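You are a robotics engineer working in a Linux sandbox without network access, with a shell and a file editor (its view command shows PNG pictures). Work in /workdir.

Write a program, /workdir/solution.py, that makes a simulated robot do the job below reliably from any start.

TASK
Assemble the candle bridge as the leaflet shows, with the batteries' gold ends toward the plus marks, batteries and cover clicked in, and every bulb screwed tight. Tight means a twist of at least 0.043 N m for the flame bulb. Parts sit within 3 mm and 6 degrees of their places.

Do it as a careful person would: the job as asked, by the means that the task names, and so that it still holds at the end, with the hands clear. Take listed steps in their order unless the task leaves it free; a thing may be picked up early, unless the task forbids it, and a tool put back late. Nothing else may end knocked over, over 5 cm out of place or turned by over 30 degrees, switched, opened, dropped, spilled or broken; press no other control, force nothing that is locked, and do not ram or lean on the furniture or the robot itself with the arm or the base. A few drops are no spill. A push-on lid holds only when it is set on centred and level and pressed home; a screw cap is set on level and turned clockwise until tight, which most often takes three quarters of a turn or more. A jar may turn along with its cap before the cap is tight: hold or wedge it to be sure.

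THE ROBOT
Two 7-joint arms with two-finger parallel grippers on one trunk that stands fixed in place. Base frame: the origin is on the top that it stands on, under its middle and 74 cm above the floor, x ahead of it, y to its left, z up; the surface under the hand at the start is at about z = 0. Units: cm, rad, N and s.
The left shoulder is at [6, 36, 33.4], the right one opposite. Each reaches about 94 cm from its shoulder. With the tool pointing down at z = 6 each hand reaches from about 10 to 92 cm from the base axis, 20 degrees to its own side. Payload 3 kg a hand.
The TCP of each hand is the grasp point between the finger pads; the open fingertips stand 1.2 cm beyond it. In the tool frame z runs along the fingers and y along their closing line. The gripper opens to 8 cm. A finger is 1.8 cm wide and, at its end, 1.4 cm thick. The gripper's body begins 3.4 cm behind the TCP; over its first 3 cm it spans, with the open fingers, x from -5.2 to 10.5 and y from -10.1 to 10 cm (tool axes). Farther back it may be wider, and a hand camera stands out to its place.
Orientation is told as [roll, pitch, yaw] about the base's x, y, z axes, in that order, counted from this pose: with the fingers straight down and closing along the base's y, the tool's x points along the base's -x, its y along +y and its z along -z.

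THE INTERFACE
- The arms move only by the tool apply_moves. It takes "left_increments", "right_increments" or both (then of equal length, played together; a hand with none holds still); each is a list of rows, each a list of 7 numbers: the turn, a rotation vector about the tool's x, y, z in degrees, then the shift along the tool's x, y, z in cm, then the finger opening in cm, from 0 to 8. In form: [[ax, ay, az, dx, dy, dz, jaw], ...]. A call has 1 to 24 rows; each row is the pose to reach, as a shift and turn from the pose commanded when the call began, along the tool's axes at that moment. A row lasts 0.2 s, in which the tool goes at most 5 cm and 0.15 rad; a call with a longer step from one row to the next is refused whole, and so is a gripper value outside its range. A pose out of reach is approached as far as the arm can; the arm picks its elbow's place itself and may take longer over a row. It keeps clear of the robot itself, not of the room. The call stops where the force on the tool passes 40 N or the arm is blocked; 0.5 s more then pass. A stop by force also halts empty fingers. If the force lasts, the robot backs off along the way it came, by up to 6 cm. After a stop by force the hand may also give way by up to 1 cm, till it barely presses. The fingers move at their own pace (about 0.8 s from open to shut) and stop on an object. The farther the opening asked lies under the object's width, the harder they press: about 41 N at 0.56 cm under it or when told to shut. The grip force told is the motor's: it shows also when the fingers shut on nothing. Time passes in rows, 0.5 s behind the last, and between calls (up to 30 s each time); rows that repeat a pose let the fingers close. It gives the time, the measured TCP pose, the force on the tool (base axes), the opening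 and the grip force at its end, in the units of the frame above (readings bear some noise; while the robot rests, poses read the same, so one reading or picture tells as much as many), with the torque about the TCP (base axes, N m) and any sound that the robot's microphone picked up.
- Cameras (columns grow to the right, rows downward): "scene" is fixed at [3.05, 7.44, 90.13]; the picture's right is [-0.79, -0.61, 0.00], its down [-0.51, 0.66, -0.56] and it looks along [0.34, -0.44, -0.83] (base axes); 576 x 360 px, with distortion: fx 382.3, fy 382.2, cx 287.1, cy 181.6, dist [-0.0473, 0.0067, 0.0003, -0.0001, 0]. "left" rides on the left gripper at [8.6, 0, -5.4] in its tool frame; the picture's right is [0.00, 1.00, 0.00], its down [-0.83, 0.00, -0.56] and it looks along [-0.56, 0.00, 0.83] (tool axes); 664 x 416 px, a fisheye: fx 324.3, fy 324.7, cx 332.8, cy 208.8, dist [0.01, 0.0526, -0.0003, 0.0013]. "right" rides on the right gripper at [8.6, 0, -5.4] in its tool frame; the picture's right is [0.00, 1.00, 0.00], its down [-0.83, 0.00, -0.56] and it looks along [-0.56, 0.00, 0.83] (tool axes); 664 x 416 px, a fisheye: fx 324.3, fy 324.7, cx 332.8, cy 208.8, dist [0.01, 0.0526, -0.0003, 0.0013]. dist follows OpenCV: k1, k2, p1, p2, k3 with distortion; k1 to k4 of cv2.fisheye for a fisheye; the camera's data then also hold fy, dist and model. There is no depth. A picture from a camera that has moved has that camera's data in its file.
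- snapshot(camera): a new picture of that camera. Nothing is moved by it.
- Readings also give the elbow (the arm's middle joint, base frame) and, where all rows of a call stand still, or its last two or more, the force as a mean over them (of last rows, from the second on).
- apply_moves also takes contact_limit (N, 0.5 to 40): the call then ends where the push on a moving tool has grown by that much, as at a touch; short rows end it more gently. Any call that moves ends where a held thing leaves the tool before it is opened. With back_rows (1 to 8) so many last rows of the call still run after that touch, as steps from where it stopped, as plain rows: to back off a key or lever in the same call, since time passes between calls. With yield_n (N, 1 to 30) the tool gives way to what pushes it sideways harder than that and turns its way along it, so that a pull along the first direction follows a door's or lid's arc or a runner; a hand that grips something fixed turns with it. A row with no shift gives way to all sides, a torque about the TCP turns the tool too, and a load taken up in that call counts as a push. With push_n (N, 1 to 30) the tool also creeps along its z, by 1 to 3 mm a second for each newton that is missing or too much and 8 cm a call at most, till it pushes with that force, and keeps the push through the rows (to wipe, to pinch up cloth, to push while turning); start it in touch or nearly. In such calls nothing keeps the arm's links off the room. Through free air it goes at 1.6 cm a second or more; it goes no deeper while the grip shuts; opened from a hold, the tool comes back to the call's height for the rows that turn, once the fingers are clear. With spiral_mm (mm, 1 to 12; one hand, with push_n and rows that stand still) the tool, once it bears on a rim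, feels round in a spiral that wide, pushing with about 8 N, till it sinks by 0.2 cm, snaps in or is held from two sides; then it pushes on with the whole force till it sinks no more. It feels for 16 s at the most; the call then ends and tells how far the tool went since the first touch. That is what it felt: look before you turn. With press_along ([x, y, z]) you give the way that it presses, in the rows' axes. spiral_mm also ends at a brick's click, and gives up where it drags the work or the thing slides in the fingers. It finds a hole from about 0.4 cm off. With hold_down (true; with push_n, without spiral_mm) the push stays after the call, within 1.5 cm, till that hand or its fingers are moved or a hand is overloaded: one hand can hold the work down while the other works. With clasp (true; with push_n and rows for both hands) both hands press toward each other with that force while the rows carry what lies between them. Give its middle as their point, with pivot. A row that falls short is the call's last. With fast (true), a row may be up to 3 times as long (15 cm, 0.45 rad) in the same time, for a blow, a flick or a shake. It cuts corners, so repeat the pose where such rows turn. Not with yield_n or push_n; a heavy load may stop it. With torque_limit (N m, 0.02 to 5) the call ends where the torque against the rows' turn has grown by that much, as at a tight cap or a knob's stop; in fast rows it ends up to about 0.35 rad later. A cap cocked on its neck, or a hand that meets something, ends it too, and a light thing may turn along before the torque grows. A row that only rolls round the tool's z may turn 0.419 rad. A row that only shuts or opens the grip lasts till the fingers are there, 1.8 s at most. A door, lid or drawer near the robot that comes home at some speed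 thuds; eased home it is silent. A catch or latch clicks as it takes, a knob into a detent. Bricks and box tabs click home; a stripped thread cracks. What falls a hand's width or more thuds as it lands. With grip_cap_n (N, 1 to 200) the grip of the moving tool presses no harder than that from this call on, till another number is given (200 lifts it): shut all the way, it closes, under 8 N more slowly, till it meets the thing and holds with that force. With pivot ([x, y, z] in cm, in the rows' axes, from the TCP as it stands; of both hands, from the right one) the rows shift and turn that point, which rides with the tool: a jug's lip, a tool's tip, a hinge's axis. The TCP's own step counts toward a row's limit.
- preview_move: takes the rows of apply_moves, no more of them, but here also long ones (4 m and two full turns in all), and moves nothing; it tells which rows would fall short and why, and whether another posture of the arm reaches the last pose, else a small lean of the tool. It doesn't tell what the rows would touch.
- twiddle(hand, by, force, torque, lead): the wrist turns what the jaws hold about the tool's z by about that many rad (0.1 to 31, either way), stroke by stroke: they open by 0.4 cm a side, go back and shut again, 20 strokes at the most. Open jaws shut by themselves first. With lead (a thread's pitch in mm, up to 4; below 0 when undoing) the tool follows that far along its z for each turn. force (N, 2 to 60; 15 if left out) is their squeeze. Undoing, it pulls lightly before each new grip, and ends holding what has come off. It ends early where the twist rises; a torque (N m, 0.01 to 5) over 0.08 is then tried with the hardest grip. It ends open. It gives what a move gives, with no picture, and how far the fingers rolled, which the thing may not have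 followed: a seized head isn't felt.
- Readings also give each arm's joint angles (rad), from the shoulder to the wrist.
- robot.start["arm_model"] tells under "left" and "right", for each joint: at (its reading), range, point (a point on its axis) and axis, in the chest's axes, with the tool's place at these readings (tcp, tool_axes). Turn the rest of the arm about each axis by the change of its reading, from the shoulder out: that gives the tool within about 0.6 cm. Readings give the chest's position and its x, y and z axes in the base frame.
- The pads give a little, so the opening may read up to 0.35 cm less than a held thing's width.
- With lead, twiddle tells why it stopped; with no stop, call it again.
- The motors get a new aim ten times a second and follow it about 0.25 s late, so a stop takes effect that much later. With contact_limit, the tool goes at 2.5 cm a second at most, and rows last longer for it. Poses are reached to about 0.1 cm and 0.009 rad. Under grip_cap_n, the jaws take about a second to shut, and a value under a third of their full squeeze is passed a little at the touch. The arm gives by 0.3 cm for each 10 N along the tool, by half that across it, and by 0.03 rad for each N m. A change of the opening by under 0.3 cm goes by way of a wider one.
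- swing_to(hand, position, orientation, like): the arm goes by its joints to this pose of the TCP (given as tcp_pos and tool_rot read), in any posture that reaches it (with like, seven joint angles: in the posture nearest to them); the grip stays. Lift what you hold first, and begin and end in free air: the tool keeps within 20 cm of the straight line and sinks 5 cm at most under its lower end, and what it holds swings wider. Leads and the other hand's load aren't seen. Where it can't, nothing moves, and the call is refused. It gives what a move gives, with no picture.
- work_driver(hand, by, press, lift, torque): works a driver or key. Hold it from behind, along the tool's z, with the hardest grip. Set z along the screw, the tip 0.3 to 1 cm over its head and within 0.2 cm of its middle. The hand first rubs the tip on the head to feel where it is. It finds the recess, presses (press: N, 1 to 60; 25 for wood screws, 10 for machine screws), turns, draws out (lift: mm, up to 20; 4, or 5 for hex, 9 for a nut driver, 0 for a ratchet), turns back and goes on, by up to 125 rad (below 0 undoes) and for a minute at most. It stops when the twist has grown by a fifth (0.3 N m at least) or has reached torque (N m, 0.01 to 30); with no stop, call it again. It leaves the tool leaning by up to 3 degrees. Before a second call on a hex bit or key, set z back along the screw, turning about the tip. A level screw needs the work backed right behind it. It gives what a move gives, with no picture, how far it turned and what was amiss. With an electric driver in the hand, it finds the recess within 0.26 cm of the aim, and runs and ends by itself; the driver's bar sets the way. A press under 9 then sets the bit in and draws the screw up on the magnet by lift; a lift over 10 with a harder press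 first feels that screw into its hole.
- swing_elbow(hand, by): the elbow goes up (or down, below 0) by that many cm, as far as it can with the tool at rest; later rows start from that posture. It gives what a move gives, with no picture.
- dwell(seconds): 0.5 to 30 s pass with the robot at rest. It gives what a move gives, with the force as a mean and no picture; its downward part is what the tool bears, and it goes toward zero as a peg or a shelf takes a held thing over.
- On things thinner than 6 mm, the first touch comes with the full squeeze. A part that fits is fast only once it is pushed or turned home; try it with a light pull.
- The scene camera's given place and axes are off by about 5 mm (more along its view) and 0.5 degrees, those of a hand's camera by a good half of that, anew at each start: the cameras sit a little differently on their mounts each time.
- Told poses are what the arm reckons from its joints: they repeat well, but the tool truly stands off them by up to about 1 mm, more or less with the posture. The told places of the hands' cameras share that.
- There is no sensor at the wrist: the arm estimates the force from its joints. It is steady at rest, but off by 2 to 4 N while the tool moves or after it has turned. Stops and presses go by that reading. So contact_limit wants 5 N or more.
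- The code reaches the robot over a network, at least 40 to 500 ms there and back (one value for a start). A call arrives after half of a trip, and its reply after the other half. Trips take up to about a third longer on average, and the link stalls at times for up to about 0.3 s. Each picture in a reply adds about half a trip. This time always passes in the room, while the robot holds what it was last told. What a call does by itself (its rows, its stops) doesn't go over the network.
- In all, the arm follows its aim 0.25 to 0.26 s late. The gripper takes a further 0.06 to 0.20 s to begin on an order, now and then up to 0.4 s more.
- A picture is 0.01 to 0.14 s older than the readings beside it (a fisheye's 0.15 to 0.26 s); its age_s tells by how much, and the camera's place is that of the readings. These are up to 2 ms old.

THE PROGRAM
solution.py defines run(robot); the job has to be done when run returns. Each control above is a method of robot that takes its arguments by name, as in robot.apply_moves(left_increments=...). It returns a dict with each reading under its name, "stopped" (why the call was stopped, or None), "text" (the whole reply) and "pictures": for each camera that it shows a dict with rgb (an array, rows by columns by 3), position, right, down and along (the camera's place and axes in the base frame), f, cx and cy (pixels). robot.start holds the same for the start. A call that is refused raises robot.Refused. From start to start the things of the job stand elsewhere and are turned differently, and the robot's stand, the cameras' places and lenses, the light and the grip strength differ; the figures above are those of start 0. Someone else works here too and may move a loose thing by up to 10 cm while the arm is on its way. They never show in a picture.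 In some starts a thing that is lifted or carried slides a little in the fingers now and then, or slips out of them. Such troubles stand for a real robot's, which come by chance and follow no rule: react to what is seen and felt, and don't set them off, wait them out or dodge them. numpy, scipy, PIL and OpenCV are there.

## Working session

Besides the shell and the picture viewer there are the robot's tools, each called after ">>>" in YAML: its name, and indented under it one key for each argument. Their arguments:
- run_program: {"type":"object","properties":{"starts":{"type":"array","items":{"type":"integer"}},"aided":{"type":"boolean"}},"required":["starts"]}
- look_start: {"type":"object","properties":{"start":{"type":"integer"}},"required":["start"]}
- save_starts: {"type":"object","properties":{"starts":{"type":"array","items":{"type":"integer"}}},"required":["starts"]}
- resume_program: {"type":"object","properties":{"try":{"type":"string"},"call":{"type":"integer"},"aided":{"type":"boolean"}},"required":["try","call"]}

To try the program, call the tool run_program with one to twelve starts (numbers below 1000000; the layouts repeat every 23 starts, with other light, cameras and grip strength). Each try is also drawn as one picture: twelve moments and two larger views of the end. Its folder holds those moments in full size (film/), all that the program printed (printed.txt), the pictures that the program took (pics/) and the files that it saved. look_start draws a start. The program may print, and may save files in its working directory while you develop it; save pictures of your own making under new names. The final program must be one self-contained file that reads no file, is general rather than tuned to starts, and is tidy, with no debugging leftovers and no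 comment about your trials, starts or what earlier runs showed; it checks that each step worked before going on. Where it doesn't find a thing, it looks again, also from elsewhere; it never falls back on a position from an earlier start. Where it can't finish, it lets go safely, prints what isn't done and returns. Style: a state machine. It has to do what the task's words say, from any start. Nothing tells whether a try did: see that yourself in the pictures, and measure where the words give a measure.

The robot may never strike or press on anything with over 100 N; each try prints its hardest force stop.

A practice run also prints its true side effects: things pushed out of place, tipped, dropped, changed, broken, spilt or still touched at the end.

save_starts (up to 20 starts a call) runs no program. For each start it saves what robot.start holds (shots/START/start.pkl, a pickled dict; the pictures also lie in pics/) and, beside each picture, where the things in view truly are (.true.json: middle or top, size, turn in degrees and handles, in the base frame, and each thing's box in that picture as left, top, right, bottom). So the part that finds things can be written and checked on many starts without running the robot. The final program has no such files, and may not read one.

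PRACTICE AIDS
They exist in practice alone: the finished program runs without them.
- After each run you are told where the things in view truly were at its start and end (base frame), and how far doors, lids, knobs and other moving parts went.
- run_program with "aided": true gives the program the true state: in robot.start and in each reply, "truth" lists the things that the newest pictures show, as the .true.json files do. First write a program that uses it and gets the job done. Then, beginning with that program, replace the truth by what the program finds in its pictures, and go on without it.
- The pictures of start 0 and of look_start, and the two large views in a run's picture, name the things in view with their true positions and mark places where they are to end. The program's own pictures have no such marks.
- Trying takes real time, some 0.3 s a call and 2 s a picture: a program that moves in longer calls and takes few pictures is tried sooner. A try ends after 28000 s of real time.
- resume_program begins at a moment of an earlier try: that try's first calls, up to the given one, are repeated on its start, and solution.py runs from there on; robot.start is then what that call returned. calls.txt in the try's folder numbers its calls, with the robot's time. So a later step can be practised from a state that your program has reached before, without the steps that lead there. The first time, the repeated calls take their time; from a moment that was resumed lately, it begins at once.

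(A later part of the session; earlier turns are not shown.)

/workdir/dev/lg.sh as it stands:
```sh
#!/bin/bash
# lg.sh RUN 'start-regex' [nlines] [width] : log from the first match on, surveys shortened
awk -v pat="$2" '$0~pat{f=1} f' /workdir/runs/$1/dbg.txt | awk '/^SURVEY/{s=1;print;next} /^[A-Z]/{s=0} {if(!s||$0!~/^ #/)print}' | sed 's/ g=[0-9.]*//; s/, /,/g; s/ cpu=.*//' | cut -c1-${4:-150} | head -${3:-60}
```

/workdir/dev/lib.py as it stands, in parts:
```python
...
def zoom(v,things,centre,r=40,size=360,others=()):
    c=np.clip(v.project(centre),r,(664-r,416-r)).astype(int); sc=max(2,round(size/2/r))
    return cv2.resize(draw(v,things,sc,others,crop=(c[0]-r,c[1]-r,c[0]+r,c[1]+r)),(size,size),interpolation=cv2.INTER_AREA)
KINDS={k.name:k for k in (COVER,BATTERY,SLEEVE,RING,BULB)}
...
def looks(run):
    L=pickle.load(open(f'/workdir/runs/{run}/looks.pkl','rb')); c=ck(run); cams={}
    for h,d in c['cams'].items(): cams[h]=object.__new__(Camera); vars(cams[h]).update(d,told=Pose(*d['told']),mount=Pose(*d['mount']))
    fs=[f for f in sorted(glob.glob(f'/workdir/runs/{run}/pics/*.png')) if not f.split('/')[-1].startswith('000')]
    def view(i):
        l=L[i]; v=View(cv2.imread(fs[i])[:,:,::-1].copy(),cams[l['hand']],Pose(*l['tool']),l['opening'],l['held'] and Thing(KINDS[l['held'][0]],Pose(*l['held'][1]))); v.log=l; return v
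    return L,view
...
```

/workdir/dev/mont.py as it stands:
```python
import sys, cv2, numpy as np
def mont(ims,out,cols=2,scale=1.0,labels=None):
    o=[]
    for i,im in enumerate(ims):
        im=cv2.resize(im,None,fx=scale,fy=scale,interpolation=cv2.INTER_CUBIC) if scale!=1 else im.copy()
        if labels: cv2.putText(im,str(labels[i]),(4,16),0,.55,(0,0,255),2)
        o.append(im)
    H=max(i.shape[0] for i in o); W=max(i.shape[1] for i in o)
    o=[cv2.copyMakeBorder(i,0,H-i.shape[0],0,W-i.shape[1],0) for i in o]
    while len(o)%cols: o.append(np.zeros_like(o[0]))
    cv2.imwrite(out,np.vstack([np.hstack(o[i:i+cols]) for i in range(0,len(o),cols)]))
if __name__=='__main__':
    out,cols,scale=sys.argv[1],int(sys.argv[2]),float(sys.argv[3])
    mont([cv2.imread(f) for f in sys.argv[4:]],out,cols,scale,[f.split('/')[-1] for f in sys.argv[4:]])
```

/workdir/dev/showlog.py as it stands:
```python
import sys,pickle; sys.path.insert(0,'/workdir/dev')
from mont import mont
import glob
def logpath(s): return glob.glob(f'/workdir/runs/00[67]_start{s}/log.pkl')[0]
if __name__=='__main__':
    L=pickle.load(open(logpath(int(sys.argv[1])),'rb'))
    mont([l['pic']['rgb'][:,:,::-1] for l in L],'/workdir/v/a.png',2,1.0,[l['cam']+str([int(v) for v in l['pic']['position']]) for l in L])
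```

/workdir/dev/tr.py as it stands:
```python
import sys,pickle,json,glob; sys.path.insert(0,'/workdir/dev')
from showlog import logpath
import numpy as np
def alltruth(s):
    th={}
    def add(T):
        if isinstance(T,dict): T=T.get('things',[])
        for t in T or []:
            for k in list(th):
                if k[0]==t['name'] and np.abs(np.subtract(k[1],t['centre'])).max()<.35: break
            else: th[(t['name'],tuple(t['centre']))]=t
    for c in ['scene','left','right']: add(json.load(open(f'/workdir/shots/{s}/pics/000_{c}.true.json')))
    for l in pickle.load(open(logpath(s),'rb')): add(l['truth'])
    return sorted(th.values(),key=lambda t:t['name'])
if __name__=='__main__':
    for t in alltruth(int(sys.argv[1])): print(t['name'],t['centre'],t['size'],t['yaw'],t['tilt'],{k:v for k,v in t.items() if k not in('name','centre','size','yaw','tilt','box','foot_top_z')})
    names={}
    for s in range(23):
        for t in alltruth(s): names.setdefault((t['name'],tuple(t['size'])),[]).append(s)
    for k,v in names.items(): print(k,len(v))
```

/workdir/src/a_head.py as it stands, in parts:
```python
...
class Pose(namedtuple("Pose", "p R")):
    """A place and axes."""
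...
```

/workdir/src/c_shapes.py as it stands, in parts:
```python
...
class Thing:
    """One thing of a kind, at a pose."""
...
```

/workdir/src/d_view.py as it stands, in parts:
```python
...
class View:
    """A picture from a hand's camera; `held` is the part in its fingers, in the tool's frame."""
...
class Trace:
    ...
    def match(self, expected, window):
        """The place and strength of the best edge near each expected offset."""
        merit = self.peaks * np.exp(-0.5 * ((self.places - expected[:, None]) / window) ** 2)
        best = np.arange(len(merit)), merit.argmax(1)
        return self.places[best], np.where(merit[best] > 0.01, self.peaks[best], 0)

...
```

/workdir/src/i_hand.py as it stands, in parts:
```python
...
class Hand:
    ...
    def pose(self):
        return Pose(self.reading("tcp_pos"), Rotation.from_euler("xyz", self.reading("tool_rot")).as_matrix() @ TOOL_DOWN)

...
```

```bash
cd /workdir; cat > dev/ev.sh <<'E'
#!/bin/bash
# ev.sh RUN : condensed log (no plain moves)
awk '/^SURVEY/{s=1;print;next} /^[A-Z]/{s=0} {if(!s||$0!~/^ #/)print}' /workdir/runs/$1/dbg.txt | grep -v "snap [0-9]\|^ #.* $\|twidd\|heard: snap" | sed 's/ g=[0-9.]*//; s/, /,/g; s/ cpu=.*//; s/ tilt=0//' | cut -c1-${2:-160}
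E
chmod +x dev/ev.sh; dev/ev.sh 026_start1 | awk '/^CHOOSE battery at -3/{c++} c>=1' | sed -n 1,60p | grep -v "^RECOVER\|^ALIGN\|^INSERT\|^RELEASE\|^CARRY\|^PICK\|bridge agree" | head -34; echo; dev/lg.sh 026_start2 '^PICK sleeve at .0' 48 150 | grep -v "snap\|bridge agree"
```

```text
CHOOSE battery at -3 cm
SURVEY battery at +3 cm
   battery ev=0.01 p=[39.14,-4.4,2.63] ax=[0.13,0.99,0.0]  
CHOOSE battery at +3 cm
   right cost=2.2 battery at [62.5,-36.2,1.3] grip=1 seat
LOOK battery at +3 cm
   battery ev=0.52 p=[62.57,-36.16,1.29] ax=[0.78,-0.63,0.0]  
   battery ev=0.44 p=[62.56,-36.17,1.29] ax=[0.78,-0.63,0.0]  
   held d=[-0.07,0.05,-0.01] rot=[0.0,-0.0,0.0] ev=0.22 ag=0.79 
   held d=[-0.06,0.05,-0.05] rot=[0.0,-0.0,0.0] ev=0.25 ag=0.79 
   held d=[-0.08,0.05,-0.01] rot=[0.0,0.0,0.0] ev=0.30 ag=0.60 
CHECK battery at +3 cm
   battery ev=0.61 p=[39.32,-4.37,3.38] ax=[0.11,0.99,0.03]  off=[0.1,-0.1,0.75]
PRESS battery at +3 cm
CHECK battery at +3 cm
   battery ev=0.60 p=[39.25,-4.32,2.51] ax=[0.13,0.99,0.02]  off=[0.03,-0.07,-0.11]
CHOOSE battery at +3 cm
   right cost=5.8 cover at [24.9,-43.4,1.6] grip=1 seat
LOOK cover at +0 cm
   cover ev=0.64 p=[24.93,-43.32,1.55] ax=[-0.0,0.0,1.0]  
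   cover ev=0.63 p=[24.93,-43.32,1.55] ax=[-0.0,0.0,1.0]  
   held d=[-0.09,-0.0,0.04] rot=[0.0,0.01,-0.0] ev=0.65 ag=0.83 
   held d=[-0.07,-0.01,0.26] rot=[-0.0,0.05,-0.0] ev=0.48 ag=0.74 
   held d=[-0.05,-0.01,0.27] rot=[0.0,0.06,-0.0] ev=0.48 ag=0.86 
   held d=[-0.03,-0.01,0.26] rot=[-0.0,0.05,-0.0] ev=0.41 ag=0.76 
CHECK cover at +0 cm
   cover ev=0.64 p=[38.42,-6.98,2.92] ax=[0.0,-0.02,1.0]  off=[0.05,0.02,0.14]
PRESS cover at +0 cm
CHECK cover at +0 cm
   cover ev=0.67 p=[38.36,-6.91,2.73] ax=[-0.0,-0.0,1.0]  off=[-0.02,0.0,-0.05]
CHOOSE cover at +0 cm
   left cost=0.1 drip ring at [48.2,6.6,0.6] grip=0 seat
LOOK drip ring at -12 cm
   drip ring ev=0.67 p=[48.25,6.65,0.55] ax=[0.0,-0.0,1.0] err=[-0.05,-0.05,-0.05] 

PICK sleeve at +0 cm
 #447 apply* r t=707 p=[15.81,9.19,1.87] r=[0.0,-0.26,-1.48] F=[-0.6,0.6,-0.1] o=3.24  
 #448 apply r t=708 p=[15.81,9.15,1.82] r=[0.0,-0.26,-1.49] F=[-0.5,0.4,-1.2] o=2.02  
 #449 apply r t=710 p=[15.84,9.14,7.8] r=[0.0,-0.26,-1.49] F=[0.5,-0.3,-1.6] o=2.02  
   held d=[0.14,-0.0,-0.2] rot=[0.0,0.01,0.0] ev=0.14 ag=0.61 err=[-0.03,0.21,0.08] tilt=90
CARRY sleeve at +0 cm
 #452 swing r t=715 p=[25.69,6.45,30.01] r=[0.75,-0.12,2.4] F=[0.9,-0.3,1.3] o=2.02 [0.9,0.3,0.2,1.8,0.2,1.8,-1.4] 
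 #453 swing r t=718 p=[36.72,1.22,25.39] r=[0.02,1.3,0.28] F=[-1.3,-0.7,-1.9] o=2.02 [0.5,0.7,0.3,1.5,0.4,2.1,0.5] 
ALIGN sleeve at +0 cm
   held d=[0.19,-0.01,-0.22] rot=[0.0,0.02,0.0] ev=0.17 ag=0.64 err=[0.15,0.04,0.28] tilt=180
 #456 apply r t=722 p=[36.54,1.24,20.33] r=[0.0,1.29,0.26] F=[0.3,-1.0,-3.3] o=2.02  
   held d=[0.19,-0.01,-0.22] rot=[0.0,0.02,0.0] ev=0.13 ag=0.64 err=[0.17,-0.02,0.32] tilt=179
 #459 apply r t=724 p=[36.63,1.31,20.22] r=[0.0,1.29,0.26] F=[0.2,-1.4,-2.8] o=2.02  
INSERT sleeve at +0 cm
 #460 apply* r t=727 p=[36.61,1.34,18.63] r=[0.0,1.29,0.26] F=[0.0,1.4,1.9] o=2.02  
 #461 apply* r t=730 p=[36.67,1.27,13.98] r=[0.0,1.29,0.26] F=[0.3,-0.7,-0.4] o=2.02  
RELEASE sleeve at +0 cm
 #462 apply r t=731 p=[36.66,1.27,13.99] r=[0.0,1.29,0.26] F=[0.1,-0.9,-0.4] o=2.62  
 #463 apply r t=732 p=[36.64,1.27,20.96] r=[-0.0,1.29,0.26] F=[0.1,-1.0,-0.9] o=2.62  
CHECK sleeve at +0 cm
   sleeve ev=0.15 p=[36.11,1.12,12.15] ax=[0.0,0.0,1.0] err=[0.11,0.02,0.35] tilt=180 off=[0.07,0.01,0.37]
   sleeve ev=0.14 p=[36.12,1.12,12.17] ax=[0.0,0.0,1.0] err=[0.12,0.02,0.37] tilt=180 
CHOOSE sleeve at +0 cm
SURVEY sleeve at +0 cm
   sleeve ev=0.50 p=[35.92,1.09,11.81] ax=[0.0,0.0,1.0] err=[-0.08,-0.01,0.01] tilt=180 
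CHOOSE sleeve at +0 cm
CHECK sleeve at +0 cm
 #493 swing l t=783 p=[35.87,1.12,21.02] r=[0.0,-0.0,-2.56] F=[1.5,-0.2,2.7] o=2.64 [0.6,-0.1,0.2,2.5,0.0,0.7,-1.7] 
   sleeve ev=0.64 p=[36.13,1.27,12.14] ax=[0.01,0.0,1.0] err=[0.13,0.17,0.34] tilt=180 off=[0.18,0.06,0.42]
CHOOSE sleeve at +0 cm
   left cost=0.2 bulb at [45.4,-10.9,2.6] grip=0 seat
LOOK bulb at -12 cm
 #496 swing l t=788 p=[45.48,-10.94,15.8] r=[0.0,-0.0,2.62] F=[-0.3,-1.2,2.3] o=2.64 [0.8,0.4,0.0,2.0,-0.0,0.8,-2.8] 
   bulb ev=0.62 p=[45.55,-10.85,2.6] ax=[0.0,0.0,1.0] err=[0.05,0.05,0.0] tilt=0 
 #499 apply l t=791 p=[45.56,-10.88,9.75] r=[0.0,-0.0,2.62] F=[0.9,-0.4,2.5] o=2.94  
   bulb ev=0.64 p=[45.54,-10.86,2.6] ax=[0.0,-0.0,1.0] err=[0.04,0.04,0.0] tilt=0 
```

```bash
cd /workdir; cat > dev/st.py <<'E'
import re,sys,glob,collections,numpy as np
A=collections.defaultdict(list)
for f in sorted(sum((glob.glob(f'/workdir/runs/{r}*/dbg.txt') for r in sys.argv[1:]),[])):
    st=''; run=f.split('/')[-2]; ins=collections.Counter(); ev=[]
    for l in open(f):
        if re.match('[A-Z]+ ',l):
            st=l.split()[0]; seat=' '.join(l.split()[1:-1]); kind=seat.split(' at')[0]; cpu=l.split('=')[-1].strip()
            if st=='INSERT': ins[seat]+=1
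            if st=='SURVEY' and seat: ev.append('survey@'+seat)
        m=re.match(r'   held d=(\[.*?\]) rot=(\[.*?\]) ev=(\S+) ag=(\S+)',l)
        if m:
            d,r=np.array(eval(m[1])),np.array(eval(m[2])); A['held',kind].append((float(m[3]),float(m[4])))
            if np.abs(d).max()>.2 or np.abs(r).max()>.05: ev.append(f'{st[:2]}:{seat}:d{d.round(1).tolist()}r{r[1]}')
        m=re.match(r'   (\D+) ev=(\S+) p=',l)
        if m: A[st,m[1]].append((float(m[2]),0))
        m=re.match(r'   bridge agree=(\S+)',l)
        if m: A['bridge',kind].append((float(m[1]),0))
        if 'TROUBLE' in l: ev.append('T:'+seat+':'+l[10:45].strip())
    print(run,'cpu',cpu,{k:v for k,v in ins.items() if v>1},*dict.fromkeys(ev),sep=' | ')
if len(sys.argv)>1:
  for k in sorted(A):
    a=np.array(A[k]); print(k,len(a),np.sort(a[:,0])[:4],np.median(a[:,0]).round(2),*((np.sort(a[:,1])[:4],np.median(a[:,1]).round(2)) if k[0]=='held' else ()))
E
python3 dev/st.py 026
```

```text
026_start1 | cpu | 107 | {'bulb at +6 cm': 2, 'bulb at +0 cm': 4} | survey@battery at +3 cm | AL:cover at +0 cm:d[-0.1, -0.0, 0.3]r0.05 | AL:cover at +0 cm:d[-0.0, -0.0, 0.3]r0.06 | AL:cover at +0 cm:d[-0.0, -0.0, 0.3]r0.05 | survey@drip ring at +0 cm | AL:bulb at +0 cm:d[0.2, 0.0, -0.1]r0.01 | AL:bulb at +0 cm:d[0.3, -0.0, -0.1]r0.02 | AL:bulb at +0 cm:d[0.2, -0.0, -0.1]r0.01 | AL:bulb at +0 cm:d[0.2, -0.0, -0.1]r0.02
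026_start2 | cpu | 60 | {'drip ring at +6 cm': 3, 'sleeve at -12 cm': 2, 'bulb at +12 cm': 2, 'bulb at -6 cm': 4} | AL:drip ring at +6 cm:d[-0.2, -0.0, -0.0]r-0.06 | AL:sleeve at +0 cm:d[0.2, -0.0, -0.2]r0.02 | survey@sleeve at +0 cm | T:bulb at -12 cm:apply_moves was refused: row 1 step | AL:bulb at +12 cm:d[0.0, -0.0, 0.0]r0.06 | AL:bulb at -6 cm:d[0.1, -0.0, 0.0]r0.06 | AL:bulb at -6 cm:d[0.1, -0.0, 0.0]r0.08 | AL:bulb at -6 cm:d[0.0, -0.0, 0.0]r0.09 | AL:bulb at -6 cm:d[0.0, -0.0, 0.0]r0.1 | AL:bulb at -6 cm:d[0.0, -0.0, 0.0]r0.11
026_start20 | cpu | 107 | {'drip ring at +0 cm': 2} | T:drip ring at -6 cm:a pose is out of reach | T:drip ring at -6 cm:stopped (right hand): the force on | survey@drip ring at +0 cm | AL:drip ring at +0 cm:d[0.2, -0.0, -0.1]r-0.01 | AL:drip ring at +0 cm:d[0.3, -0.0, -0.1]r-0.02
026_start9 | cpu | 52 | {'drip ring at +0 cm': 3, 'bulb at +0 cm': 4} | T:cover at +0 cm:the cover at +0 cm did not click in | T:bulb at -12 cm:apply_moves was refused: row 1 step | AL:bulb at +0 cm:d[0.1, -0.0, -0.1]r0.06 | AL:bulb at +0 cm:d[0.1, -0.0, -0.1]r0.07 | AL:bulb at +0 cm:d[0.1, -0.0, -0.1]r0.08 | AL:bulb at +0 cm:d[0.0, -0.0, -0.1]r0.08
('CHECK', 'battery') 16 [0.4  0.45 0.49 0.51] 0.58
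('CHECK', 'bulb') 22 [0.24 0.42 0.47 0.47] 0.55
('CHECK', 'cover') 10 [0.49 0.55 0.58 0.63] 0.64
('CHECK', 'drip ring') 19 [0.24 0.3  0.32 0.39] 0.46
('CHECK', 'sleeve') 17 [0.14 0.15 0.22 0.34] 0.53
('LOOK', 'battery') 16 [0.3  0.32 0.39 0.39] 0.48
('LOOK', 'bulb') 30 [0.35 0.4  0.44 0.44] 0.56
('LOOK', 'cover') 8 [0.63 0.64 0.69 0.81] 0.82
('LOOK', 'drip ring') 44 [0.   0.03 0.04 0.05] 0.52
('LOOK', 'sleeve') 34 [0.43 0.43 0.44 0.44] 0.65
('RELEASE', 'sleeve') 2 [0.48 0.66] 0.57
('SURVEY', 'battery') 1 [0.01] 0.01
('SURVEY', 'drip ring') 12 [-0. -0. -0. -0.] 0.0
('SURVEY', 'sleeve') 1 [0.5] 0.5
('bridge', 'battery') 33 [0.62 0.65 0.69 0.69] 0.75
('bridge', 'bulb') 74 [0.63 0.63 0.64 0.65] 0.78
('bridge', 'cover') 19 [0.5  0.52 0.57 0.59] 0.66
('bridge', 'drip ring') 77 [0.7  0.71 0.71 0.72] 0.75
('bridge', 'sleeve') 49 [0.62 0.62 0.63 0.64] 0.74
('held', 'battery') 24 [0.1  0.1  0.13 0.17] 0.24 [0.54 0.6  0.65 0.66] 0.77
('held', 'bulb') 67 [0.21 0.23 0.23 0.24] 0.35 [0.34 0.42 0.43 0.43] 0.53
('held', 'cover') 13 [0.41 0.48 0.48 0.55] 0.66 [0.74 0.75 0.75 0.76] 0.79
('held', 'drip ring') 71 [0.22 0.23 0.26 0.26] 0.35 [0.51 0.52 0.52 0.54] 0.62
('held', 'sleeve') 47 [0.13 0.14 0.17 0.19] 0.47 [0.43 0.43 0.5  0.51] 0.62
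```

```bash
cd /workdir; dev/lg.sh 026_start9 '^ALIGN bulb at .0' 44 150 | grep -v "snap\|^[A-Z]"; echo; dev/lg.sh 026_start9 '^ALIGN drip ring at .0' 40 150 | grep -v "snap\|^[A-Z]"
```

```text
   held d=[0.07,-0.01,-0.08] rot=[0.0,0.05,0.0] ev=0.33 ag=0.42 err=[0.1,0.03,0.03] tilt=1
   bridge agree=0.81 p=[32.41,-10.38,-0.06] err=[0.01,0.02,-0.06] tilt=0 yaw=90.3/90.0
 #748 apply l t=1639 p=[28.83,-10.42,18.41] r=[-0.0,-0.04,-2.61] F=[-0.1,0.1,-0.3] o=1.91  
   held d=[0.08,-0.02,-0.08] rot=[0.0,0.06,0.0] ev=0.31 ag=0.56 err=[0.08,0.04,-0.01] tilt=2
   bridge agree=0.78 p=[32.4,-10.37,-0.07] err=[-0.0,0.03,-0.07] tilt=0 yaw=90.3/90.0
 #751 apply l t=1641 p=[28.8,-10.46,18.52] r=[0.0,-0.06,-2.61] F=[0.7,-0.3,0.7] o=1.91  
 #752 apply* l t=1644 p=[28.81,-10.49,17.52] r=[0.0,-0.06,-2.61] F=[-1.1,1.2,0.3] o=1.91  
 #753 apply l t=1644 p=[28.81,-10.42,18.49] r=[-0.0,-0.06,-2.61] F=[-0.9,0.5,-0.1] o=1.91  
   held d=[0.08,-0.01,-0.09] rot=[0.0,0.06,0.0] ev=0.28 ag=0.55 err=[0.07,0.02,-0.02] tilt=3
   bridge agree=0.73 p=[32.38,-10.35,-0.08] err=[-0.02,0.05,-0.08] tilt=0 yaw=90.4/90.0
 #756 apply l t=1647 p=[28.83,-10.41,18.49] r=[0.0,-0.07,-2.61] F=[-2.0,-0.2,-1.4] o=1.91  
   held d=[0.07,-0.01,-0.08] rot=[0.0,0.07,0.0] ev=0.30 ag=0.57 err=[0.08,0.02,-0.02] tilt=4
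   bridge agree=0.76 p=[32.38,-10.36,-0.06] err=[-0.02,0.04,-0.06] tilt=0 yaw=90.3/90.0
 #759 apply l t=1649 p=[28.84,-10.44,18.37] r=[-0.0,-0.07,-2.61] F=[0.3,0.8,-1.6] o=1.91  
 #760 apply* l t=1652 p=[28.85,-10.45,17.52] r=[-0.0,-0.07,-2.61] F=[-0.6,-0.2,1.9] o=1.9  
 #761 apply l t=1652 p=[28.83,-10.44,18.3] r=[-0.0,-0.07,-2.61] F=[0.4,0.7,0.2] o=1.9  
   held d=[0.07,-0.01,-0.08] rot=[0.0,0.08,0.0] ev=0.30 ag=0.55 err=[0.08,-0.01,-0.02] tilt=4
   bridge agree=0.73 p=[32.39,-10.4,-0.07] err=[-0.01,-0.0,-0.07] tilt=0 yaw=90.3/90.0
 #764 apply l t=1655 p=[28.62,-10.55,18.53] r=[0.0,-0.08,-2.61] F=[-0.7,1.3,0.3] o=1.9  
   held d=[0.06,-0.01,-0.07] rot=[0.0,0.08,0.0] ev=0.37 ag=0.53 err=[0.06,-0.02,-0.01] tilt=4
   bridge agree=0.75 p=[32.39,-10.4,-0.08] err=[-0.01,0.0,-0.08] tilt=0 yaw=90.3/90.0
 #767 apply l t=1657 p=[28.73,-10.58,18.44] r=[-0.0,-0.08,-2.62] F=[-1.7,-1.6,0.8] o=1.9  
 #768 apply* l t=1659 p=[28.74,-10.54,17.54] r=[-0.0,-0.08,-2.62] F=[2.1,2.3,0.8] o=1.9  
 #769 apply l t=1660 p=[28.68,-10.6,18.38] r=[-0.0,-0.08,-2.62] F=[1.5,3.1,-1.3] o=1.9  
   held d=[0.04,-0.01,-0.07] rot=[0.0,0.08,0.0] ev=0.35 ag=0.55 err=[-0.01,0.03,0.04] tilt=4
   bridge agree=0.76 p=[32.37,-10.38,-0.07] err=[-0.03,0.02,-0.07] tilt=0 yaw=90.3/90.0
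 #772 apply l t=1663 p=[29.06,-10.3,18.51] r=[0.0,-0.08,-2.61] F=[-0.3,0.5,-0.5] o=1.9  
   held d=[0.04,-0.02,-0.07] rot=[0.0,0.08,0.0] ev=0.31 ag=0.60 err=[0.08,0.03,-0.03] tilt=4
   bridge agree=0.74 p=[32.37,-10.38,-0.08] err=[-0.03,0.02,-0.08] tilt=0 yaw=90.3/90.0

   held d=[-0.12,-0.02,0.15] rot=[0.0,0.01,0.0] ev=0.37 ag=0.64 err=[-0.15,-0.0,-0.08] tilt=1
   bridge agree=0.81 p=[32.67,-10.28,-0.08] err=[-0.03,-0.08,-0.08] tilt=0 yaw=90.7/91.0
 #316 apply l t=526 p=[29.22,-10.38,17.35] r=[-0.0,-0.27,2.36] F=[1.6,-1.5,0.3] o=3.64  
   held d=[-0.13,-0.02,0.16] rot=[0.0,0.01,0.0] ev=0.27 ag=0.55 err=[-0.12,0.01,-0.07] tilt=1
   bridge agree=0.74 p=[32.65,-10.27,-0.07] err=[-0.05,-0.07,-0.07] tilt=0 yaw=90.6/91.0
 #319 apply l t=529 p=[29.26,-10.37,17.4] r=[-0.0,-0.27,2.35] F=[1.9,-1.8,-0.3] o=3.64  
 #320 apply* l t=531 p=[29.22,-10.37,16.28] r=[-0.0,-0.27,2.35] F=[-0.3,-0.3,0.2] o=3.64  
 #321 apply l t=532 p=[29.19,-10.37,17.41] r=[-0.0,-0.27,2.35] F=[0.2,-1.4,-1.0] o=3.64  
   held d=[-0.14,-0.02,0.17] rot=[0.0,0.01,0.0] ev=0.28 ag=0.56 err=[-0.16,0.01,0.01] tilt=1
   bridge agree=0.73 p=[32.64,-10.27,-0.05] err=[-0.06,-0.07,-0.05] tilt=0 yaw=90.6/91.0
 #324 apply l t=534 p=[29.2,-10.38,17.4] r=[-0.0,-0.27,2.36] F=[1.2,-0.4,-0.6] o=3.64  
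   held d=[-0.14,-0.02,0.17] rot=[0.0,0.01,0.0] ev=0.28 ag=0.55 err=[-0.17,0.01,0.0] tilt=1
   bridge agree=0.74 p=[32.64,-10.27,-0.04] err=[-0.06,-0.07,-0.04] tilt=0 yaw=90.6/91.0
 #327 apply l t=537 p=[29.27,-10.4,17.39] r=[-0.0,-0.27,2.36] F=[0.2,-0.3,-1.0] o=3.64  
 #328 apply* l t=539 p=[29.23,-10.38,16.3] r=[0.0,-0.27,2.36] F=[-0.9,0.1,-0.5] o=3.64  
 #329 apply l t=540 p=[29.33,-10.41,17.43] r=[-0.0,-0.27,2.36] F=[1.0,-0.5,-1.5] o=3.64  
   held d=[-0.14,-0.01,0.17] rot=[0.0,0.01,0.0] ev=0.27 ag=0.55 err=[-0.15,0.08,-0.1] tilt=1
   bridge agree=0.74 p=[32.64,-10.27,-0.06] err=[-0.06,-0.07,-0.06] tilt=0 yaw=90.6/91.0
 #332 apply l t=543 p=[29.05,-10.29,17.38] r=[-0.0,-0.27,2.36] F=[0.0,-0.1,0.0] o=3.64  
   held d=[-0.14,-0.02,0.17] rot=[0.0,0.01,0.0] ev=0.32 ag=0.59 err=[-0.18,0.09,-0.0] tilt=1
   bridge agree=0.74 p=[32.64,-10.26,-0.05] err=[-0.06,-0.06,-0.05] tilt=0 yaw=90.6/91.0
 #335 apply l t=545 p=[29.0,-10.27,17.35] r=[-0.0,-0.27,2.36] F=[-0.5,0.6,-0.2] o=3.64  
 #336 apply* l t=548 p=[29.04,-10.23,15.79] r=[-0.0,-0.27,2.36] F=[-0.4,-1.6,-1.8] o=3.64  
 #337 apply* l t=549 p=[29.04,-10.24,13.01] r=[0.0,-0.27,2.36] F=[3.5,1.1,1.1] o=3.64  
 #338 apply l t=551 p=[29.01,-10.35,13.0] r=[0.0,-0.27,2.36] F=[1.7,1.9,0.7] o=4.24  
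 #339 apply l t=552 p=[28.95,-10.32,20.99] r=[0.0,-0.27,2.36] F=[2.1,1.0,-0.5] o=4.24  
```

```bash
cd /workdir/dev; export OMP_NUM_THREADS=1; cat > t31.py <<'E'
from lib import *
ims=[]
for run,seats in (('026_start9',(17,7,9)),('026_start2',(15,6,12))):
  L,view=looks(run)
  for s in seats:
    idx=[i for i,l in enumerate(L) if l['seat']==s and l['held']]; i=idx[2]; v=view(i); k,p=L[idx[0]]['held']
    t=Thing(KINDS[k],Pose(*p)); ft=View(v.rgb,v.camera,Pose(np.zeros(3),np.eye(3)),v.opening)
    ims.append(zoom(ft,[t],t.pose.p,80,480))
cv2.imwrite('/workdir/v/a.png',np.vstack([np.hstack(ims[:3]),np.hstack(ims[3:])]))
E
python3 t31.py
```

```text
(no output)
```

View /workdir/v/a.png

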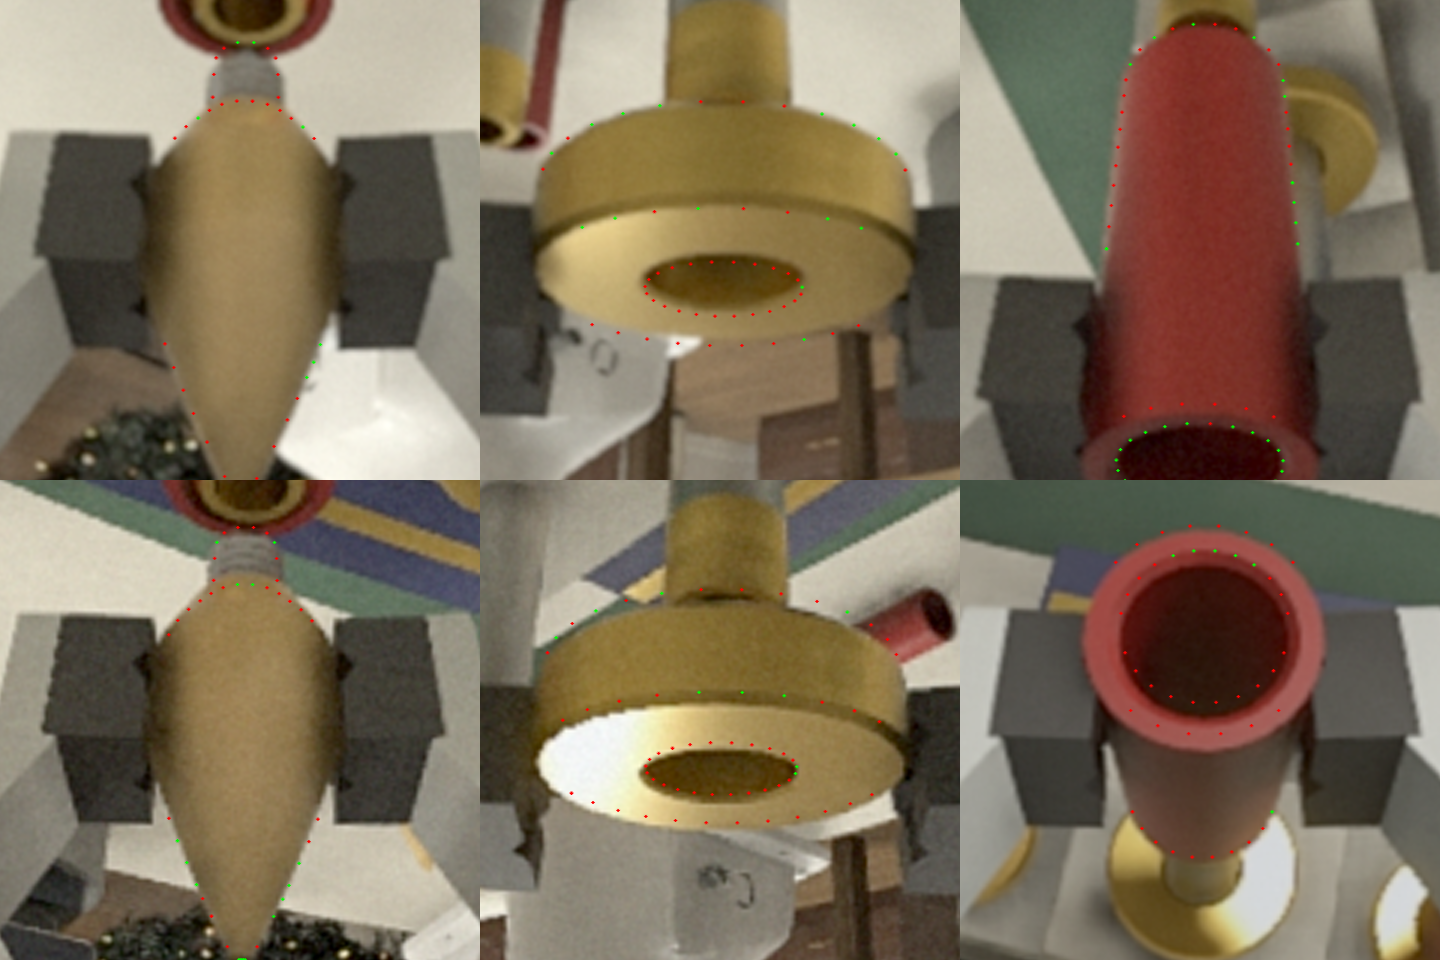

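```bash
cd /workdir; wc -l src/*; cat dev/mk.sh; cat src/a_head.py src/b_kin.py
```

```text
  129 src/a_head.py
  121 src/b_kin.py
   31 src/c2_hand.py
  143 src/c_shapes.py
  281 src/d_view.py
  137 src/e_find.py
   63 src/f_table.py
  110 src/g_scene.py
  331 src/h_plan.py
  110 src/i_hand.py
  398 src/j_job.py
 1854 total
#!/bin/bash
# mk.sh final | mk.sh ['python line'] [experiment file]
cd /workdir; cat src/a_head.py src/b_kin.py src/c_shapes.py src/c2_hand.py src/[d-z]_*.py > solution.py
if [ "$1" != final ]; then cat dev/dbg.py >> solution.py; [ -n "$2" ] && cat dev/$2 >> solution.py; [ -n "$1" ] && echo "$1" >> solution.py; fi; python3 -m py_compile solution.py && wc -l solution.py
"""Assembles the candle bridge: batteries, cover, drip rings, sleeves and bulbs, in the leaflet's order.

All lengths are in cm and all places in the base frame, unless a name or a comment says otherwise.
"""
import contextlib
import enum
import functools
import itertools
from collections import namedtuple

import cv2
import numpy as np
from scipy import ndimage
from scipy.spatial import ConvexHull
from scipy.spatial.transform import Rotation

HANDS = ("left", "right")
UP = np.array([0.0, 0.0, 1.0])
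TOOL_DOWN = np.diag([-1.0, 1.0, -1.0])


# ---------------------------------------------------------------- geometry

def vec(*values):
    return np.array(values, float)


def dot(a, b):
    return np.einsum("...i,...i", a, b)


def norm(v):
    return np.sqrt(dot(v, v))


def cross(a, b):
    return a[..., [1, 2, 0]] * b[..., [2, 0, 1]] - a[..., [2, 0, 1]] * b[..., [1, 2, 0]]


def unit(v):
    return v / (norm(v)[..., None] + 1e-12)


def wrap(angle):
    return (angle + np.pi) % (2 * np.pi) - np.pi


def turn(axis, angle):
    """Rotation matrices about one unit axis, for one angle or an array of them."""
    k = cross(np.eye(3), axis)
    angle = np.asarray(angle, float)[..., None, None]
    return np.eye(3) + np.sin(angle) * k + (1 - np.cos(angle)) * (k @ k)


def from_rotvec(v):
    return Rotation.from_rotvec(v).as_matrix()


def to_rotvec(R):
    return Rotation.from_matrix(R).as_rotvec()


def tool_axes(yaw, pitch=0.0, roll=0.0):
    """The tool's axes; a pitch below zero leans the hand toward its camera's side."""
    return turn(UP, yaw) @ turn(vec(0, 1, 0), pitch) @ turn(vec(1, 0, 0), roll) @ TOOL_DOWN


class Pose(namedtuple("Pose", "p R")):
    """A place and axes."""

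    def apply(self, points):
        return np.asarray(points, float) @ self.R.T + self.p

    def local(self, points):
        return (np.asarray(points, float) - self.p) @ self.R

    def times(self, other):
        return Pose(self.apply(other.p), self.R @ other.R)

    def inverse(self):
        return Pose(-self.p @ self.R, self.R.T)

    def shifted(self, by):
        return Pose(self.p + by, self.R)

    def raised(self, by):
        return self.shifted(by * UP)

    def backed(self, by):
        return self.shifted(-by * self.R[:, 2])

    def rolled(self, by):
        return Pose(self.p, self.R @ turn(UP, by))

    def at_height(self, z):
        return self.raised(z - self.p[2])

    def nudged(self, step):
        """Shifted by step[:3] and turned about its own origin by step[3:], in the outer axes."""
        return Pose(self.p + step[:3], from_rotvec(step[3:]) @ self.R)

    def toward(self, other, share):
        return Pose(self.p + share * (other.p - self.p), self.R @ from_rotvec(share * to_rotvec(self.R.T @ other.R)))

    def gap(self, other):
        """Distance and angle to another pose."""
        return norm(other.p - self.p), norm(to_rotvec(self.R.T @ other.R))


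def level_pose(x, y, z, yaw):
    return Pose(vec(x, y, z), turn(UP, yaw))


def line(poses, step=3.0, swivel=0.13):
    """Poses at short steps along the straight lines through the given ones, without the first."""
    between = []
    for a, b in zip(poses, poses[1:]):
        distance, angle = a.gap(b)
        count = int(max(distance / step, angle / swivel)) + 1
        between += [a.toward(b, (i + 1) / count) for i in range(count)]
    return between


def stacked(poses):
    return np.array([pose.p for pose in poses]), np.array([pose.R for pose in poses])


def heading(direction):
    return np.arctan2(direction[1], direction[0])


# ---------------------------------------------------------------- arm kinematics

def angle_about(axis, a, b):
    """The turn about an axis that takes the direction of a to that of b."""
    return np.arctan2(dot(cross(a, b), axis), dot(a, b) - dot(a, axis) * dot(b, axis))


def two_turns(first, second, a, b, sign):
    """Angles for which turn(first) @ turn(second) takes a to b; the two axes are at right angles."""
    normal = cross(first, second)
    along_first, along_second = dot(b, first), dot(a, second)
    rest = dot(a, a) - along_first ** 2 - along_second ** 2
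    middle = (along_first[..., None] * first + along_second[..., None] * second
              + sign * np.sqrt(np.maximum(rest, 0))[..., None] * normal)
    return angle_about(first, middle, b), angle_about(second, a, middle), rest >= 0


def rotate(R, v):
    return np.einsum("...ij,...j->...i", R, v)


class Arm:
    """Forward and inverse kinematics of one arm, from the model that the robot tells."""

    def __init__(self, model, chest):
        self.at = np.array(model["at"])
        self.low, self.high = np.array(model["range"]).T
        self.points = chest.apply(model["point"])
        self.axes = unit(np.array(model["axis"]) @ chest.R.T)
        u, _, vt = np.linalg.svd(chest.R @ np.array(model["tool_axes"]).T)
        self.tool = Pose(chest.apply(model["tcp"]), u @ vt)
        self.shoulder = self.points[0]

    def joints(self, q):
        """Places and axes of the seven joints, and the tool's place and axes, for postures q."""
        R = np.broadcast_to(np.eye(3), q.shape[:-1] + (3, 3))
        t = np.zeros(q.shape[:-1] + (3,))
        places, axes = [], []
        for i in range(7):
            places.append(rotate(R, self.points[i]) + t)
            axes.append(rotate(R, self.axes[i]))
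            R = R @ turn(self.axes[i], q[..., i] - self.at[i])
            t = places[-1] - rotate(R, self.points[i])
        return np.stack(places, -2), np.stack(axes, -2), rotate(R, self.tool.p) + t, R @ self.tool.R

    def postures(self, p, R, last):
        """Postures [4 branches, ..., 7] that give the tool pose (p, R) with the last joint at `last`,
        and which of them exist."""
        w, c, shoulder, wrist = self.axes, self.points, self.shoulder, self.points[4]
        whole = R @ self.tool.R.T
        forearm = whole @ turn(w[6], self.at[6] - last)
        reach = p + rotate(whole, c[6] - self.tool.p) + rotate(forearm, wrist - c[6]) - shoulder
        a, b = wrist - c[3], shoulder - c[3]
        cosine = (a @ a + b @ b - dot(reach, reach)) / (2 * norm(a) * norm(b))
        folded = angle_about(w[3], a, b)
        d4 = folded - np.sign(folded) * np.arccos(np.clip(cosine, -1, 1))
        back = -rotate(np.swapaxes(forearm, -1, -2), reach)
        bent = rotate(turn(w[3], -d4), b) - a
        found, valid = [], []
        for wrist_sign in (1, -1):
            d5, d6, exists = two_turns(w[4], w[5], back, bent, wrist_sign)
            upper = forearm @ turn(w[5], -d6) @ turn(w[4], -d5) @ turn(w[3], -d4)
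            for shoulder_sign in (1, -1):
                d1, d2, _ = two_turns(w[0], w[1], np.broadcast_to(w[2], reach.shape), rotate(upper, w[2]), shoulder_sign)
                d3 = angle_about(w[2], w[1], rotate(turn(w[1], -d2) @ turn(w[0], -d1) @ upper, w[1]))
                q = self.at + np.stack([d1, d2, d3, d4, d5, d6, np.broadcast_to(last - self.at[6], d1.shape)], -1)
                middle = (self.low + self.high) / 2
                q = middle + wrap(q - middle)
                found.append(q)
                valid.append(exists & (np.abs(cosine) < 1))
        return np.array(found), np.array(valid)

    def strain(self, q, least=0.04):
        """How awkward the postures are; endless for those at a joint's end or with the elbow straight."""
        margin = np.minimum(np.minimum(q - self.low, self.high - q).min(-1), q[..., 3] - 0.55)
        cost = q ** 2 @ vec(0.03, 0, 0.25, 0, 0.25, 0, 0) + 6 * np.maximum(0.4 - margin, 0) ** 2
        return np.where(margin > least, cost, np.inf)

    def choices(self, p, R):
        """Postures [pose, choice, 7] for the poses, and their strain."""
        q, exists = self.postures(p[:, None], R[:, None], np.linspace(self.low[6], self.high[6], 60)[1:-1])
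        return np.hstack(q), np.hstack(np.where(exists, self.strain(q), np.inf))

    def easiest(self, p, R):
        q, strain = self.choices(p, R)
        return q[np.arange(len(p)), strain.argmin(1)], strain.min(1)

    def others(self, pose, count=4):
        """Yields the next easiest postures for a pose that differ clearly from the easiest and from each other."""
        (q,), (strain,) = self.choices(*stacked([pose]))
        for _ in range(count):
            strain[norm(q - q[strain.argmin()]) < 0.6] = np.inf
            if np.isfinite(strain.min()):
                yield q[strain.argmin()]

    def pose(self, q):
        return Pose(*self.joints(q)[2:])

    def follow(self, q, poses):
        """The postures that the arm takes along the poses, moving its joints as little as it can,
        and whether it gets through."""
        track, misses = [], []
        for pose in poses:
            for _ in range(2):
                places, axes, p, R = self.joints(q)
                gains = np.hstack([cross(axes, p - places) / 30, axes])
                error = np.hstack([(pose.p - p) / 30, cross(R.T, pose.R.T).sum(0) / 2])
                q = q + gains @ np.linalg.solve(gains.T @ gains + 1e-4 * np.eye(6), error)
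            track.append(q)
            misses.append(norm(error))
        return np.array(track), max(misses) < 0.03 and np.isfinite(self.strain(np.array(track))).all()

    def balls(self, q):
        """Middles and radii of balls that fill the arm from the elbow to the hand."""
        places, axes, p, R = self.joints(q)
        elbow, wrist, bulge = places[..., 3, :], places[..., 4, :], 6 * axes[..., 5, :]
        middles = [elbow, (elbow + wrist) / 2, wrist, wrist + bulge, wrist - bulge, p - 15 * R[..., 2], p - 22 * R[..., 2]]
        return np.stack(middles, -2), vec(8, 7, 6, 5, 5, 4.8, 5)
```

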